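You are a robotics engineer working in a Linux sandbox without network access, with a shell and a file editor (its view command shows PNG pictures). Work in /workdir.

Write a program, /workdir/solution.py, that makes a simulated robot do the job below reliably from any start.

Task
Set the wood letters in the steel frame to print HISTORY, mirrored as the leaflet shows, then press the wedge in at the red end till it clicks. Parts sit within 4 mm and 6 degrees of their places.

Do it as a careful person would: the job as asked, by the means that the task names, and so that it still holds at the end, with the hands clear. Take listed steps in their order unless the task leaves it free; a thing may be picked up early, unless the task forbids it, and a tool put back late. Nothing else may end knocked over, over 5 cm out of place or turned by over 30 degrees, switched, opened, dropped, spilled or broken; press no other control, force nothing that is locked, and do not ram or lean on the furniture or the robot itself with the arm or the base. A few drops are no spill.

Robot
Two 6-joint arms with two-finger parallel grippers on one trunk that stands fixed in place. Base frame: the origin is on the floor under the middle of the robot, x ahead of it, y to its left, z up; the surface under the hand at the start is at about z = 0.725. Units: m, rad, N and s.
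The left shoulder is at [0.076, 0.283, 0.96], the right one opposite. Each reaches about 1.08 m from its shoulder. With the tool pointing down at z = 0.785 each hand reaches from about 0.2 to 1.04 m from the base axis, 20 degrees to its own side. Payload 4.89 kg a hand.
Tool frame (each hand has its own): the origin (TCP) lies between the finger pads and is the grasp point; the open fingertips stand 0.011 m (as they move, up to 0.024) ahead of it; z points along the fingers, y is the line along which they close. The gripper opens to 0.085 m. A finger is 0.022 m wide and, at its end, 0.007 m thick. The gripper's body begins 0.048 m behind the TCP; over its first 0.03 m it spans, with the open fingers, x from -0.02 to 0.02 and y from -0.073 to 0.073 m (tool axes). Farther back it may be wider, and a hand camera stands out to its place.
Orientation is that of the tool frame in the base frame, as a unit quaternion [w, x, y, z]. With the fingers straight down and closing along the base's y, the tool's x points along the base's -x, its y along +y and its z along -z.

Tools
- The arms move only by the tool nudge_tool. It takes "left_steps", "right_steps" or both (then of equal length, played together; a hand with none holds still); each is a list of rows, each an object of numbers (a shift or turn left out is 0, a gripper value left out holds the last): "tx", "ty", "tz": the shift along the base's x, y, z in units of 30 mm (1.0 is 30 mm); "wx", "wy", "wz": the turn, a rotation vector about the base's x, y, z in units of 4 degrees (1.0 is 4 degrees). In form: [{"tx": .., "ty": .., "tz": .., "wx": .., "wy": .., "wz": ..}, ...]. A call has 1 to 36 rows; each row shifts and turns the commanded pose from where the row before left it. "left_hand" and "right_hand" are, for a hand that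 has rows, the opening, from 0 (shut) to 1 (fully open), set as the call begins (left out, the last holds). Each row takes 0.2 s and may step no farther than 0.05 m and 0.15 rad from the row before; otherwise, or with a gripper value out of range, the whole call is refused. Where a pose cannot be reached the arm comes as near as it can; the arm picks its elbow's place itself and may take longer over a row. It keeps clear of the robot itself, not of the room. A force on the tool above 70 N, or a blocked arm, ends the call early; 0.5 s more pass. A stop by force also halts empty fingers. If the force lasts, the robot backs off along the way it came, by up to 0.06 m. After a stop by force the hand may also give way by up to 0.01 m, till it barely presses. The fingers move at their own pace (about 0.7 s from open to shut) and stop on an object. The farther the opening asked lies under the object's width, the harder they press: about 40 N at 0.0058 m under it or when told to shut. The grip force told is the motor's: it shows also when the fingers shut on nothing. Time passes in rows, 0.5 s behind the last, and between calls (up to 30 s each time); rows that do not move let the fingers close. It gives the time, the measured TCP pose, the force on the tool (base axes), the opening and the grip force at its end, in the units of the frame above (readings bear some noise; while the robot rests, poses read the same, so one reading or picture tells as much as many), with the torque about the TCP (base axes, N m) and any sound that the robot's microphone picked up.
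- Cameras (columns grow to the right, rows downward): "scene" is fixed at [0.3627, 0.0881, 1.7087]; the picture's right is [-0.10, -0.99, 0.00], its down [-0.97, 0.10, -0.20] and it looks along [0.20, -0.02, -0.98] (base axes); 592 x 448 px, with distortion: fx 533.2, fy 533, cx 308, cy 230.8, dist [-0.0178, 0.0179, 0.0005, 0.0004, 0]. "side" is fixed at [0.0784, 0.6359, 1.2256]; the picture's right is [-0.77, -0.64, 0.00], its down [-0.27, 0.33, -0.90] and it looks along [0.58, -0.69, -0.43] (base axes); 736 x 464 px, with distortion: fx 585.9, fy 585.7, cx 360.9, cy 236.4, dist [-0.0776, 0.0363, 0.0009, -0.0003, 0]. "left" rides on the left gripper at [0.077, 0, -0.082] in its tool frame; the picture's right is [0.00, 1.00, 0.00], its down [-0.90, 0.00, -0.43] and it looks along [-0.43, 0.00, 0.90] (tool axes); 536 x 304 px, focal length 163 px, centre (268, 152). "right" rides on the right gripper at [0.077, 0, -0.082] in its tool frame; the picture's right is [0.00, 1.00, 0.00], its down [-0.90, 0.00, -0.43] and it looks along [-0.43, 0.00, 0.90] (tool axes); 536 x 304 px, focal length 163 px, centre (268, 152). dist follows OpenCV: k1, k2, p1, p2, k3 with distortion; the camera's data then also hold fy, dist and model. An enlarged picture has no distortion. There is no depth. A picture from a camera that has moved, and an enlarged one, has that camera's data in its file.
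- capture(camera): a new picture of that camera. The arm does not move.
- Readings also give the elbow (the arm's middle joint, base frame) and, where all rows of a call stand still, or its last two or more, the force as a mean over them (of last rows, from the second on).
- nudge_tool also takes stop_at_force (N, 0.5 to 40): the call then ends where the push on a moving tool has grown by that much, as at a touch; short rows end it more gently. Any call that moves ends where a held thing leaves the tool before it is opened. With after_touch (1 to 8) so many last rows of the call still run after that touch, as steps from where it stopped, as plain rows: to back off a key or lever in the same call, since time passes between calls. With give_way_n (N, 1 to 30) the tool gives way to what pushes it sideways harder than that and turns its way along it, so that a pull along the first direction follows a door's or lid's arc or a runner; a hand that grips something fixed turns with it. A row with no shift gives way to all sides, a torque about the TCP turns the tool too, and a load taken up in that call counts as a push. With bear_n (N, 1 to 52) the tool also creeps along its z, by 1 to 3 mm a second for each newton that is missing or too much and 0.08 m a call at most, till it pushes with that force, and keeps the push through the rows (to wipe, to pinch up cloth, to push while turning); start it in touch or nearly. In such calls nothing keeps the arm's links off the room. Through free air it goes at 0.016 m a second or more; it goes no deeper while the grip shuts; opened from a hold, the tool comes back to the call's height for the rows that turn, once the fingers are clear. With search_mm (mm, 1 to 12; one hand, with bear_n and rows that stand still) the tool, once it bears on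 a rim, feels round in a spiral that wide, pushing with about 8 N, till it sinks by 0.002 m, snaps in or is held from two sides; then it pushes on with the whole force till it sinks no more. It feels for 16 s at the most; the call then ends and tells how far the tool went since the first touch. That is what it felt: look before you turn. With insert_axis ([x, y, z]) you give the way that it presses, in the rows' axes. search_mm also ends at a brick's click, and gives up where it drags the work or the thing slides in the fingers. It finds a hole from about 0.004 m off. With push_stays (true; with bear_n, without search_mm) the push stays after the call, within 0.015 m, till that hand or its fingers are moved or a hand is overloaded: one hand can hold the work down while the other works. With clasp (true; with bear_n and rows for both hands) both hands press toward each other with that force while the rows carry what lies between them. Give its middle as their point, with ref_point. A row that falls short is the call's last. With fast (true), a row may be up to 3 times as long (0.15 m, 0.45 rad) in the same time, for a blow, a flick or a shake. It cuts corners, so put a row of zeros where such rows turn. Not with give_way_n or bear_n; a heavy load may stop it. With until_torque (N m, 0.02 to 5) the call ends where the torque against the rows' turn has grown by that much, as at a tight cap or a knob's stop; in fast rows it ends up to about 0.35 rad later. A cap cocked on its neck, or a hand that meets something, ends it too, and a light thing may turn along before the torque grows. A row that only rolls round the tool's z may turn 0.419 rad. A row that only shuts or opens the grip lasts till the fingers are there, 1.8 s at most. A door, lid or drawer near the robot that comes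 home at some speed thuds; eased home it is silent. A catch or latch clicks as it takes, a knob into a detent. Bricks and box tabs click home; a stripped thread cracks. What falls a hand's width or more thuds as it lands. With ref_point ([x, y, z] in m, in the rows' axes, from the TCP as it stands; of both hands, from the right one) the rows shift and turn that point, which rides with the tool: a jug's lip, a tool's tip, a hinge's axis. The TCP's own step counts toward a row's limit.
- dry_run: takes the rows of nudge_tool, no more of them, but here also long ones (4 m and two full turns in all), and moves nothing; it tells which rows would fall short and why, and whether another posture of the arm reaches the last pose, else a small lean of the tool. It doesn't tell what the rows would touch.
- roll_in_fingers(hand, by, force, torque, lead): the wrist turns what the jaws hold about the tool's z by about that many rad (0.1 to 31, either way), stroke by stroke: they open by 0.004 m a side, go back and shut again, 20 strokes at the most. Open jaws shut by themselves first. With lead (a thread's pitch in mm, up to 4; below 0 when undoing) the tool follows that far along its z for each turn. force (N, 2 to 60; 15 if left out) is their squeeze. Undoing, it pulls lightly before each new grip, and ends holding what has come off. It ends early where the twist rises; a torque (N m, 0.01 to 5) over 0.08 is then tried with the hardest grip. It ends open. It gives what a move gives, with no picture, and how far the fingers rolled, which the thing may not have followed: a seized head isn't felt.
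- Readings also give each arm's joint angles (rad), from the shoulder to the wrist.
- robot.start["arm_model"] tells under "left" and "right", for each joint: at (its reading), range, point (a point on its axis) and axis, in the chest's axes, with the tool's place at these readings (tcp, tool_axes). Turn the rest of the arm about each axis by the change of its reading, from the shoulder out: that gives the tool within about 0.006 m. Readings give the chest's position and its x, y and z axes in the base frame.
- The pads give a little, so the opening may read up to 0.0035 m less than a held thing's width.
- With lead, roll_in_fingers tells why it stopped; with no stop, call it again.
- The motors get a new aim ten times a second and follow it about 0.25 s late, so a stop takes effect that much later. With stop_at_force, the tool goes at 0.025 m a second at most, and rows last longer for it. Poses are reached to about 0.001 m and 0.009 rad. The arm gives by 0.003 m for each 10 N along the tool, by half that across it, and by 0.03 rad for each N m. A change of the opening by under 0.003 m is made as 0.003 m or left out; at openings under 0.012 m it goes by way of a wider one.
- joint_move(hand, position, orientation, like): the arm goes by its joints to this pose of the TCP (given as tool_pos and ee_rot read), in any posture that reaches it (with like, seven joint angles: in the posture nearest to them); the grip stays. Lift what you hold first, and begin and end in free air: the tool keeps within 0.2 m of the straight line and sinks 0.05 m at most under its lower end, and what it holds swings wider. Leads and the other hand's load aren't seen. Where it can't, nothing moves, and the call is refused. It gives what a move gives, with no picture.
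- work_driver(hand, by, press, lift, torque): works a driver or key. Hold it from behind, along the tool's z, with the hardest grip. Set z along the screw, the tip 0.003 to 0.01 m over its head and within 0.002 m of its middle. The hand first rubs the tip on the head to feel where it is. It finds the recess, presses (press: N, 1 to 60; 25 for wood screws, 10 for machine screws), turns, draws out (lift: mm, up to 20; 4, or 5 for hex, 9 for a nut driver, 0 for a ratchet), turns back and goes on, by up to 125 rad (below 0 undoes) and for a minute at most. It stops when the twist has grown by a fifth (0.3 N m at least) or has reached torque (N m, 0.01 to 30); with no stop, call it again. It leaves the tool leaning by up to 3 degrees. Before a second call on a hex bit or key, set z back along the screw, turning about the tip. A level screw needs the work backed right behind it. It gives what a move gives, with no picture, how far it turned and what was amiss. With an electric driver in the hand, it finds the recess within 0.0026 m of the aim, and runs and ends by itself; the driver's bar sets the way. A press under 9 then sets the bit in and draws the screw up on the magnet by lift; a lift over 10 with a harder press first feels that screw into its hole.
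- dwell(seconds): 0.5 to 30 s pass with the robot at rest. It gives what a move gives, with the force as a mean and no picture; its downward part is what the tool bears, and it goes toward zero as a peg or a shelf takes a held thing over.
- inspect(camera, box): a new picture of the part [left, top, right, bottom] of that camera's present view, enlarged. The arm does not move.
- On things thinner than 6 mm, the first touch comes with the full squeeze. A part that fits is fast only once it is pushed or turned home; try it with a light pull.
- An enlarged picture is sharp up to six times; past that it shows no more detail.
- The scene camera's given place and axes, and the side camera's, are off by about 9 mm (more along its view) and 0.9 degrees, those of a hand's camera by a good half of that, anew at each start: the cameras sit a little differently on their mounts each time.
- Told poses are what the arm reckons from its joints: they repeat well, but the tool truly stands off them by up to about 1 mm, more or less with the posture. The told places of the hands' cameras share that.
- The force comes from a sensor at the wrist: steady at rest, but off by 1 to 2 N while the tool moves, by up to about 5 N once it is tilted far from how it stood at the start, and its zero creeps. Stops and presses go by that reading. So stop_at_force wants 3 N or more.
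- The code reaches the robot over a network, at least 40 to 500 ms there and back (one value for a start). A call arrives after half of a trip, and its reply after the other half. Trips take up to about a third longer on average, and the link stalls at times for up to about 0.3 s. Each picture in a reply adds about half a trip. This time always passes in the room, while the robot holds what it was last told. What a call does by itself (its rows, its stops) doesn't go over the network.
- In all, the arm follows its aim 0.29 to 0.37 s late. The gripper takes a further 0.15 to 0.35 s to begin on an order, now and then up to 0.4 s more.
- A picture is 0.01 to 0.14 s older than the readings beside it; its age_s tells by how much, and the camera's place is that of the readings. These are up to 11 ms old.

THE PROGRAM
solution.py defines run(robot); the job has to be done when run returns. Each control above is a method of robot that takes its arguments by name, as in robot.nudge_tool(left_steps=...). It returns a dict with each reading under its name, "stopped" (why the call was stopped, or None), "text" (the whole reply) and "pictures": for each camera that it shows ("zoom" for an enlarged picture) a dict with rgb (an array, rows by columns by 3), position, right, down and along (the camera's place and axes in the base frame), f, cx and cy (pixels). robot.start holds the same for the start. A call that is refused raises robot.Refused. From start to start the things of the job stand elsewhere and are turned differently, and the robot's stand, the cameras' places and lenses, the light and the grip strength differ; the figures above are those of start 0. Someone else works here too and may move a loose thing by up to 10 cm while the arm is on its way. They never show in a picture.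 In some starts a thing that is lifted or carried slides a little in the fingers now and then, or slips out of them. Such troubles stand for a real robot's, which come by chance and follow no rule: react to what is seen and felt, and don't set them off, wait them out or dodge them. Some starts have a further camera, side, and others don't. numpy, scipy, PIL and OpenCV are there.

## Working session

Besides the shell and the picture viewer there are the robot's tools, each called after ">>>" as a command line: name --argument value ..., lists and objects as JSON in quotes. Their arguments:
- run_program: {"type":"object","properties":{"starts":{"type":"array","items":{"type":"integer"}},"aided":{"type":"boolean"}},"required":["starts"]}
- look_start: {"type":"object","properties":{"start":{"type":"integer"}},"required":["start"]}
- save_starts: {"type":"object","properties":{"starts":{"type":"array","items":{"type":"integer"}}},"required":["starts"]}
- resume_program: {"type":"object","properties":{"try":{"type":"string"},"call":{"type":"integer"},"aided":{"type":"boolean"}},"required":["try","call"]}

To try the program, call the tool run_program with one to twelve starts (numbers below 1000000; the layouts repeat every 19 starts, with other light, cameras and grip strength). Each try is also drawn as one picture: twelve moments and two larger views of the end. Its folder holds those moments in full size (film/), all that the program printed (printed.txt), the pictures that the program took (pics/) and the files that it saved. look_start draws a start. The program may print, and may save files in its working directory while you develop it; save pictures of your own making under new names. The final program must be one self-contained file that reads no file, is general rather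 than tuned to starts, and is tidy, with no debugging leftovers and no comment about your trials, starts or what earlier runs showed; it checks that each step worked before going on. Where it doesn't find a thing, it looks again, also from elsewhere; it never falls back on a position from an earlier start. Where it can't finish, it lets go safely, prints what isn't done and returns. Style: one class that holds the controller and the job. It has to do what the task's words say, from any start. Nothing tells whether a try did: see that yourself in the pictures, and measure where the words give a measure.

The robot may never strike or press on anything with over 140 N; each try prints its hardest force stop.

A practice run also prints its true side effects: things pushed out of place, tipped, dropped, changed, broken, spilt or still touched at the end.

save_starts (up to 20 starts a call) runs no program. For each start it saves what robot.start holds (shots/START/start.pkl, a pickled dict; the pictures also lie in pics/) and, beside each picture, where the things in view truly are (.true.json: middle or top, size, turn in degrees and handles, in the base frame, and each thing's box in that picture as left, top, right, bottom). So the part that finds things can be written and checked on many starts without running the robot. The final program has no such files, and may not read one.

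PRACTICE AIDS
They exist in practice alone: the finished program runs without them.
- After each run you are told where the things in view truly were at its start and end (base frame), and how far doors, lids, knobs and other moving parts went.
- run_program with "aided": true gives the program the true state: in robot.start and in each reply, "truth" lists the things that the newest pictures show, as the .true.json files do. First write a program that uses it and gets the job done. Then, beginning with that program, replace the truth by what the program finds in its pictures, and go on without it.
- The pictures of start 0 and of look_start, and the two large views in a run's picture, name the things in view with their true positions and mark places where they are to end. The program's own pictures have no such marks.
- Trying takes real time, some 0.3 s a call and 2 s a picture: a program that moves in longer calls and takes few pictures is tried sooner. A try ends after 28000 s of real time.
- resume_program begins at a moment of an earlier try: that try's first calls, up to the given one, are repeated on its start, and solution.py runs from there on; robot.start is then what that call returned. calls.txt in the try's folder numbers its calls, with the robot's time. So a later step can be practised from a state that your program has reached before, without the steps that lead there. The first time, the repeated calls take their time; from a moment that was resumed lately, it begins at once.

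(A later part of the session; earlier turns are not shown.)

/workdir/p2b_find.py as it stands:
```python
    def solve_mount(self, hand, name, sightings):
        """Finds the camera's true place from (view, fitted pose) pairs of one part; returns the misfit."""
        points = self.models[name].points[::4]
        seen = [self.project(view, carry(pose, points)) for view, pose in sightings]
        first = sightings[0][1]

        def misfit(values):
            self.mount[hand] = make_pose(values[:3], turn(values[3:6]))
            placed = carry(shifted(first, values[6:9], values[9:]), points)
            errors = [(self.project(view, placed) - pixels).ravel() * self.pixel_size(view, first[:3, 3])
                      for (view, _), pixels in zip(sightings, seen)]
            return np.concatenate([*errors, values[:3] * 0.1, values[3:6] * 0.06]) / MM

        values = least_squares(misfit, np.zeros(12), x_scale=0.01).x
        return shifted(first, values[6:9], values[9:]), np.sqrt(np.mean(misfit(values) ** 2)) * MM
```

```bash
            tool = self.raised(frame @ seat @ np.linalg.inv(self.held.grip))
            neighbour = carry(frame, seat[:3, 3] + (WIDTH[name] / 2 + 12 * MM) * X)
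            sideways = tool[:3, 0] * (1, 1, 0)
            tool = shifted(tool, sideways * ((neighbour - tool[:3, 3]) @ sideways - 30 * MM))
            if not self.reaches(hand, tool):
                break
            self.travel(hand, tool)
            view = self.look(hand, carry(tool, np.array([0.015, 0, 0.025])), 54 * MM)
            if not self.measure_grip(view):
                break
            if not self.follow_frame(view) or before in self.seated and not self.check_seat(before, view):
                self.doubt_frame = True
                raise Setback("the frame or the letters in it are not where they were")

            frame, inverse_grip = self.poses[FRAME], np.linalg.inv(self.held.grip)
            entry, home = (frame @ self.seat(name, clear) @ inverse_grip for clear in (gap, -0.5 * MM))
            normal = frame[:3, 2]
            if entry[:3, 2] @ -normal < np.cos(20 * DEG):
                break
            self.move(hand, shifted(entry, 32 * MM * normal), step=20 * MM)
            self.move(hand, shifted(entry, 1.2 * MM * normal), step=4 * MM, stop_at_force=14)
            height = (self.tool(hand)[:3, 3] - entry[:3, 3]) @ normal
            if height < 4 * MM:
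                if name != WEDGE:
                    self.move(hand, shifted(home, max(height, MM) * normal), step=2 * MM, stop_at_force=8)
                return self.release(7 * MM)
        return None

    def follow_frame(self, view):
        """Corrects the frame's place from a view; tells whether it is still about where it was."""
        pose, score = self.fit(FRAME, [view], self.poses[FRAME], freedom=LEVEL_ONLY)
        if score >= GOOD_FIT[FRAME]:
            self.poses[FRAME] = pose
        return score >= GOOD_FIT[FRAME]

    def note_if_seated(self, name, pose):
        """Counts a part as set if it stands in the slot, the right way round and up to its neighbour."""
        seat, found = self.seat(name), np.linalg.inv(self.poses[FRAME]) @ pose
        angle = min(np.linalg.norm(turn_between(shifted(seat, rotation=yaw * Z), found))
                    for yaw in ((0, np.pi) if name in REVERSIBLE else (0,)))
        slack, play = ((6, 2.5, 8), 10) if name == WEDGE else ((3.5, 2, 2.5), 5)
        if np.any(np.abs(found[:3, 3] - seat[:3, 3]) > np.array(slack) * MM) or angle > play * DEG:
            return False
        self.poses.pop(name, None)
        self.seated[name] = self.seat(name, 2 * MM) if name == WEDGE else make_pose((found[0, 3], *seat[1:3, 3]))
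        return True

    def check_seat(self, name, view):
        frame = self.poses[FRAME]
        shifts = grid(spread(6 * MM, 1.5 * MM), [0], (0, 3 * MM)) @ frame[:3, :3].T
        pose, score = self.search(name, [view], [frame @ self.seat(name)], shifts, 2 * MM)
        return score >= GOOD_FIT[name] - 0.08 and self.note_if_seated(name, pose)

    def set_part(self, name, plan):
        self.pick(name, plan)
        left_at = self.insert()
        if left_at is None:
            self.study(name, self.lay_down())
            raise Setback(f"{name} did not go into the slot")
        view = self.look(plan.hand, left_at[:3, 3], 55 * MM)
        self.doubt_frame = not self.follow_frame(view)
        if self.doubt_frame or not self.check_seat(name, view):
            self.unchecked = (name, left_at)
            raise Setback(f"{name} is not seen in its place")

    def check_line(self):
        """Looks over the set parts; those that are not in their places count as loose again."""
        names = [name for name in PARTS if name in self.seated]
        for group in (names[first:first + 3] for first in range(0, len(names), 3)):
            middle = np.mean([self.pose_of(name)[:3, 3] for name in group], axis=0)
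            hand = self.nearer_hand(self.poses[FRAME][:3, 3])
            twist = self.twist(hand, make_pose(middle, self.poses[FRAME][:3, :3] @ pointing_down(90 * DEG)))
            view = self.look_from(hand, middle, 45 * MM, wrap(2 * twist) / 2)
            if not self.follow_frame(view):
                self.doubt_frame = True
                raise Setback("the frame is not where it was")
            for name in group:
                if not self.check_seat(name, view):
                    self.unchecked = (name, self.pose_of(name))
                    del self.seated[name]
                    raise Setback(f"{name} is not seen in its place")

    def press_wedge(self):
        """Presses on the wedge with the shut fingers, harder and harder, till it clicks."""
        pushes = [make_grasp(WEDGE, Z, closing, BODY / 2 * Z).tool for closing in (X, -X)]
        options = [(hand, push) for hand, push in product(SIDE, pushes)
                   if self.reaches(hand, self.pose_of(WEDGE) @ push)
                   and self.clearance(self.pose_of(WEDGE) @ push, 0, []) > AMPLE_ROOM]
        if not options:
            raise Unfinished("neither hand gets at the wedge")
        hand, push = min(options, key=lambda option: self.effort(option[0], self.pose_of(WEDGE) @ option[1]))
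        self.travel(hand, self.raised(self.pose_of(WEDGE) @ push), opening=0)
        if not self.follow_frame(self.look(hand, self.pose_of(WEDGE)[:3, 3], 50 * MM)):
            self.doubt_frame = True
            raise Setback("the frame is not where it was")

        tool = self.pose_of(WEDGE) @ push
        self.move(hand, shifted(tool, 15 * MM * Z), shifted(tool, -5 * MM * Z), step=3 * MM, stop_at_force=4)
        if -4 * MM < self.tool(hand)[2, 3] - tool[2, 3] < 9 * MM:
            for force in (12, 22, 34, 46, 52):
                if not self.clicked:
                    self.move(hand, *[self.aim[hand]] * 8, bear_n=force)
        self.move(hand, shifted(self.aim[hand], 30 * MM * Z), step=2.5 * MM)
        self.travel(hand, self.raised(tool))
        if not self.clicked:
            self.unchecked = (WEDGE, self.pose_of(WEDGE))
            del self.seated[WEDGE]
            raise Setback("the wedge did not click")

    # ---------------------------------------------------------------- the job

    def catch_up(self):
        """Finds again whatever a setback has left in doubt."""
        if self.doubt_frame:
            if FRAME not in self.poses or not self.study_frame(self.poses[FRAME]):
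                self.search_desk()
            self.doubt_frame = False
            self.check_line()
        if self.unchecked:
            name, pose = self.unchecked
            if self.held:
                self.study(self.held.name, self.lay_down())
            self.unchecked = None
            self.study(name, pose)
        self.search_desk()
        if self.held:
            self.study(self.held.name, self.lay_down())
            self.search_desk()

    def advance(self, name):
        """Takes a loose part one step toward its place: into the slot, face up, or out of a tight spot."""
        if self.note_if_seated(name, self.poses[name]):
            return
        neighbours = [other for other in PARTS if other != name and other in self.poses
                      and np.linalg.norm(self.poses[other][:3, 3] - self.poses[name][:3, 3]) < 0.08]
        for needed in (ENOUGH_ROOM, 0.5 * MM):
            if plan := self.plan_setting(name, needed):
                return self.set_part(name, plan)
            for part, make_plan in [(name, self.plan_turning)] + [(part, self.plan_shifting) for part in [name, *neighbours]]:
                if plan := make_plan(part, needed):
                    self.pick(part, plan)
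                    self.study(part, self.lay_down(plan.goal))
                    return
        if not self.bumps:
            raise Unfinished(f"there is no way to take hold of {name}")
        self.bumps = []

    def work(self):
        self.find_leaflet()
        for _ in range(MOST_STEPS):
            try:
                self.catch_up()
                loose = [name for name in PARTS if name not in self.seated]
                if loose == [WEDGE]:
                    self.check_line()
                if loose:
                    self.advance(loose[0])
                elif not self.clicked:
                    self.press_wedge()
                else:
                    return self.check_line()
            except Setback as setback:
                print(f"Trying again: {setback}.")
        raise Unfinished("too many attempts have failed")

    def withdraw(self):
        """Sets down what is held and takes both hands away."""
        for _ in range(3):
            try:
                if self.held:
                    self.lay_down()
                for hand in SIDE:
                    self.park(hand)
                return
            except (Setback, self.robot.Refused) as trouble:
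                print(f"Trying again: {trouble}.")

    def run(self):
        try:
            self.work()
            print(f"{WORD} is set and the wedge has clicked home.")
        except (Unfinished, Setback, self.robot.Refused) as trouble:
            undone = [f"{name} is not set" for name in PARTS if name not in self.seated]
            print(f"Stopped: {trouble}. Not done: {', '.join(undone + ['the wedge is not locked'] * (not self.clicked))}.")
        self.withdraw()


E
cat > p5_run.py <<'E'
def run(robot):
    Typesetter(robot).run()
E
python - <<'E'
s=open('p1_head.py').read()
s=s.replace("def make_grasp(name, up, closing, tip, lean=0.0):","def make_grasp(name, up, closing, tip, lean=0.0, drawback=0.0):")
s=s.replace("""    return SimpleNamespace(tool=make_pose(tip - ahead * tip_reach(width), axes), width=width)
""","""    tool = make_pose(tip - ahead * tip_reach(width), axes)
    return SimpleNamespace(tool=tool, grip=np.linalg.inv(tool), width=width, drawback=drawback)
""")
s=s.replace("LEVEL_ONLY = (0.001, 0.001, 0.00005, 0.0005, 0.0005, 0.02)","LEVEL_ONLY = (1e-3, 1e-3, 1e-6, 1e-5, 1e-5, 0.02)")
s=s.replace("WORK_AREA = np.array([[0.30, -0.56], [0.86, 0.56]])\n","WORK_AREA = np.array([[0.30, -0.56], [0.86, 0.56]])\nOVERVIEW_PLACES = ((0.64, 0.18), (0.56, 0.09), (0.65, 0.29), (0.60, 0.22))\nMOST_STEPS = 45\n")
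s=s.replace("ENOUGH_ROOM, AMPLE_ROOM = 2.5 * MM, 5 * MM","ENOUGH_ROOM, AMPLE_ROOM = 2.5 * MM, 5 * MM")
s=s.replace("""def spread(limit, step):
    return np.arange(-int(limit / step), int(limit / step) + 1) * step""","""def spread(limit, step):
    count = int(limit / step + 1e-6)
    return np.arange(-count, count + 1) * step""")
open('p1_head.py','w').write(s)

s=open('p2_see.py').read()
a=s.index("        self.poses = {} "); b=s.index("    # ---------------------------------------------------------------- what is where")
s=s[:a]+'''        self.calibrated = set()
        self.moves_reckoned = dict.fromkeys(SIDE, 1)
        self.overviews = {}
        self.furniture = []     # boxes round the leaflet, the tray and the paper racks
        self.bumps = []         # boxes where the fingers met something that was not seen
        self.poses = {}         # where the frame and the loose parts are
        self.sightings = {}     # the views that each loose part's pose rests on
        self.seated = {}        # where the set parts are, in the frame's own axes
        self.held = None        # the part in a hand: name, hand, width and pose in the tool frame
        self.unchecked = None   # a part that has to be looked for, and where
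        self.doubt_frame = False
        self.clicked = False

'''+s[b:]
s=s.replace("""        if name in self.seated:
            return""","""        if name in self.seated and FRAME in self.poses:
            return""")
s=s.replace('''        """An enlarged picture of that part of a hand camera's view (in its pixels)."""
        size = self.lens[hand].size
        half = size / size[1] * np.clip(half_height, size[1] / 12, size[1] / 2)
        centre = np.clip(centre, half, size - half)
''','''        """An enlarged picture of a part of a hand camera's view, given in shares of the view's size."""
        size = self.lens[hand].size
        half = size * np.clip(half_height, 1 / 12, 1 / 2)
        centre = np.clip(size * centre, half, size - half)
''')
s=s.replace("""        return self.snap(hand, lens.centre + lens.f * seen[:2] / seen[2], lens.f * radius / seen[2])""",
"""        scale = lens.f / max(seen[2], 0.01)
        return self.snap(hand, (lens.centre + scale * seen[:2]) / lens.size, scale * radius / lens.size[1])""")
s=s.replace('''        """Where each pattern lies best on a level plane, as (correlation, name, pose), best first."""
''','''        """Where each pattern lies best on a level plane, as (correlation, name, pose)."""
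        if not patterns:
            return []
''').replace("        return sorted(matches, key=lambda match: -match[0])","        return matches")
s=s.replace("area=WORK_AREA, pixel=1.5 * MM):","pixel=1.5 * MM):").replace("[*area.mean(0), height]","[*WORK_AREA.mean(0), height]").replace("pixel, area, yaw)","pixel, yaw)")
s=s.replace("pixel, area=WORK_AREA, yaw=0.0):","pixel, yaw=0.0):").replace("rectangle(*area)","rectangle(*WORK_AREA)")
s=s.replace("""        seen = np.all((pixels > 0) & (pixels < view.size - 1) & (places > area[0]) & (places < area[1]), axis=2)""",
"""        seen = np.all((pixels > 0) & (pixels < view.size - 1) & (places > WORK_AREA[0]) & (places < WORK_AREA[1]), 2)""")
s=s.replace("""        return cv2.remap(image, pixels.astype(np.float32), None, cv2.INTER_LINEAR)""",
"""        return np.concatenate([cv2.remap(image, rows.astype(np.float32), None, cv2.INTER_LINEAR)
                               for rows in np.array_split(pixels, len(pixels) // 30000 + 1)])""")
open('p2_see.py','w').write(s)

s=open('p3_move.py').read()
a=s.index("        for first in range(0, len(rows), ROWS_PER_CALL):"); b=s.index("    def set_fingers")
s=s[:a]+'''        for first in range(0, len(rows), ROWS_PER_CALL):
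            self.reading = self.robot.nudge_tool(**{f"{hand}_steps": rows[first:first + ROWS_PER_CALL]}, **options)
            if all(name in self.seated for name in WORD) and re.search(r"heard:.*(snap|click)", self.reading["text"]):
                self.clicked = True
            if self.reading["stopped"]:
                break

        # The commanded pose is not told: it is reckoned from the rows and drawn toward the measured one.
        tool, stop = self.tool(hand), self.reading["stopped"] or ""
        miss = tool[:3, 3] - poses[-1][:3, 3]
        arrived = not stop and np.linalg.norm(miss) < 4 * MM
        self.moves_reckoned[hand] = min(self.moves_reckoned[hand] + 1, 4) if arrived else 0
        share = 1 / max(self.moves_reckoned[hand], 1)
        self.aim[hand] = shifted(poses[-1], share * miss, share * turn_between(poses[-1], tool))

        held = self.held
        if held and held.hand == hand and (self.opening(hand) < held.width - 6 * MM or "left the tool" in stop):
            self.unchecked, self.held = (held.name, resting(held.name, tool[:3, 3], Z, heading(tool @ held.grip))), None
            raise Setback(f"{held.name} slipped out of the fingers")
        return arrived

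'''+s[b:]
a=s.index("    def travel"); b=s.index("    def clearance")
s=s[:a]+'''    def travel(self, hand, goal, opening=None):
        """Goes over everything on the desk to a pose in free air, after sending the other hand aside."""
        if goal[1, 3] * SIDE[hand] < PARKING[1]:
            self.park(*(other for other in SIDE if other != hand))
        for _ in range(2):
            stations = [self.aim[hand], self.raised(self.aim[hand]), self.raised(goal)]
            stations = [pose for before, pose in zip(stations, stations[1:])
                        if not np.allclose(pose, before, atol=2 * MM) and not np.allclose(pose, goal, atol=2 * MM)]
            if self.move(hand, *stations, goal, opening=opening):
                return
            if self.reading["stopped"]:
                break
        raise Setback(f"the {hand} arm did not get where it had to go")

    def parked(self, hand):
        return np.linalg.norm(self.aim[hand][:3, 3] - PARKING * (1, SIDE[hand], 1)) < 0.01

    def park(self, hand):
        if not self.parked(hand):
            self.travel(hand, make_pose(PARKING * (1, SIDE[hand], 1), pointing_down(0)))

'''+s[b:]
open('p3_move.py','w').write(s)
s=open('p1_head.py').read()
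s=s.replace("TRAVEL_HEIGHT = 0.815\n","TRAVEL_HEIGHT = 0.815\nPARKING = np.array([0.40, 0.48, 0.95])\n").replace("from functools import","import re\nfrom functools import")
s=s.replace('''def pointing_down(''','''def heading(pose):
    return np.arctan2(pose[1, 0], pose[0, 0])


def pointing_down(''')
open('p1_head.py','w').write(s)

s=open('dev.py').read()
s=s.replace("""        print(f"PICK {name} {plan.hand} room {plan.room*1000:.1f} opening {plan.opening*1000:.0f}"); return super().pick(name,plan)""",
"""        print(f"PICK {name} {plan.hand} merit {plan.merit*1000:.1f} opening {plan.opening*1000:.0f} width {plan.width*1000:.0f}", desc(plan.goal) if hasattr(plan,'goal') else ''); return super().pick(name,plan)
    def find_leaflet(s):
        super().find_leaflet(); print('LEAFLET',desc(s.furniture[0][0]@np.linalg.inv(box((-0.2, -0.6, -0.4), (0.32, 0.6, 0))[0])))
    def find_tray(s,v):
        super().find_tray(v); print('TRAY',[(np.round((p[:2,3]-h[:2])*1000),np.round((p[:2,3]+h[:2])*1000)) for p,h in s.furniture[1:2]])
    def plausible(s,name,views,pose):
        r=super().plausible(name,views,pose)
        if not r: print('    implausible',name)
        return r""")
s=s.replace("""        seat=s.seat(name); r=super()""","""        seat=s.seat(name); r=super()""")
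s+='''
class Tee:
    def __init__(s): s.f=open('log.txt','w'); s.out=sys.stdout; s.buf=''
    def write(s,t):
        s.f.write(t); s.buf+=t
        while '\\n' in s.buf:
            l,s.buf=s.buf.split('\\n',1)
            if l.startswith(('Trying','Stopped','HISTORY','Trace','  File','SUM')) or 'Error' in l: s.out.write(l+'\\n')
    def flush(s): s.f.flush()
def run(robot):
    tee=Tee(); sys.stdout=tee; t=time.process_time(); s=Dev(robot)
    try: s.run()
    except Exception: traceback.print_exc(file=sys.stdout)
    print('SUM cpu',round(time.process_time()-t)); tee.flush(); sys.stdout=tee.out; s.dump()
'''
s=s.replace("import pickle, traceback, time","import pickle, traceback, time, sys")
open('dev.py','w').write(s)
E
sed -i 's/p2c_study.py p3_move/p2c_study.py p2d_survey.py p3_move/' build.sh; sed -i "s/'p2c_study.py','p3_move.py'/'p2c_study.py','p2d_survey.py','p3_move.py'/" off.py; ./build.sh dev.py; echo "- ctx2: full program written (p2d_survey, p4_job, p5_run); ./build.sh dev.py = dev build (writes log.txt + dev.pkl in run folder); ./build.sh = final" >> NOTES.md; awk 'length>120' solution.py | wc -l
```

```text
18
```

```bash
cd /workdir && ls && cat build.sh && wc -l p*.py dev.py solution.py
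```

```text
build.sh
c12.npy
col.py
dev.py
dev1.py
dev2.py
dev3.py
meas.py
meas2.py
meas3.py
mont.py
off.py
p1_head.py
p2_see.py
p2b_find.py
p2c_study.py
p2d_survey.py
p3_move.py
p4_job.py
p5_run.py
pics
runs
shots
show.py
solution.py
start0
t1.py
t10.py
t2.py
t3.py
t4.py
t5.py
t6.py
t7.py
t8.py
t9.py
#!/bin/bash
# build.sh [extra files]: concatenates the parts into solution.py
cd /workdir; cat p1_head.py p2_see.py p2b_find.py p2c_study.py p2d_survey.py p3_move.py p4_job.py $(ls p5_run.py 2>/dev/null) "$@" > solution.py; python -m pyflakes solution.py 2>/dev/null; python -c "import solution"
   311 p1_head.py
   238 p2_see.py
    16 p2b_find.py
   105 p2c_study.py
   128 p2d_survey.py
   109 p3_move.py
   347 p4_job.py
     2 p5_run.py
    74 dev.py
  1330 solution.py
  2660 total
```

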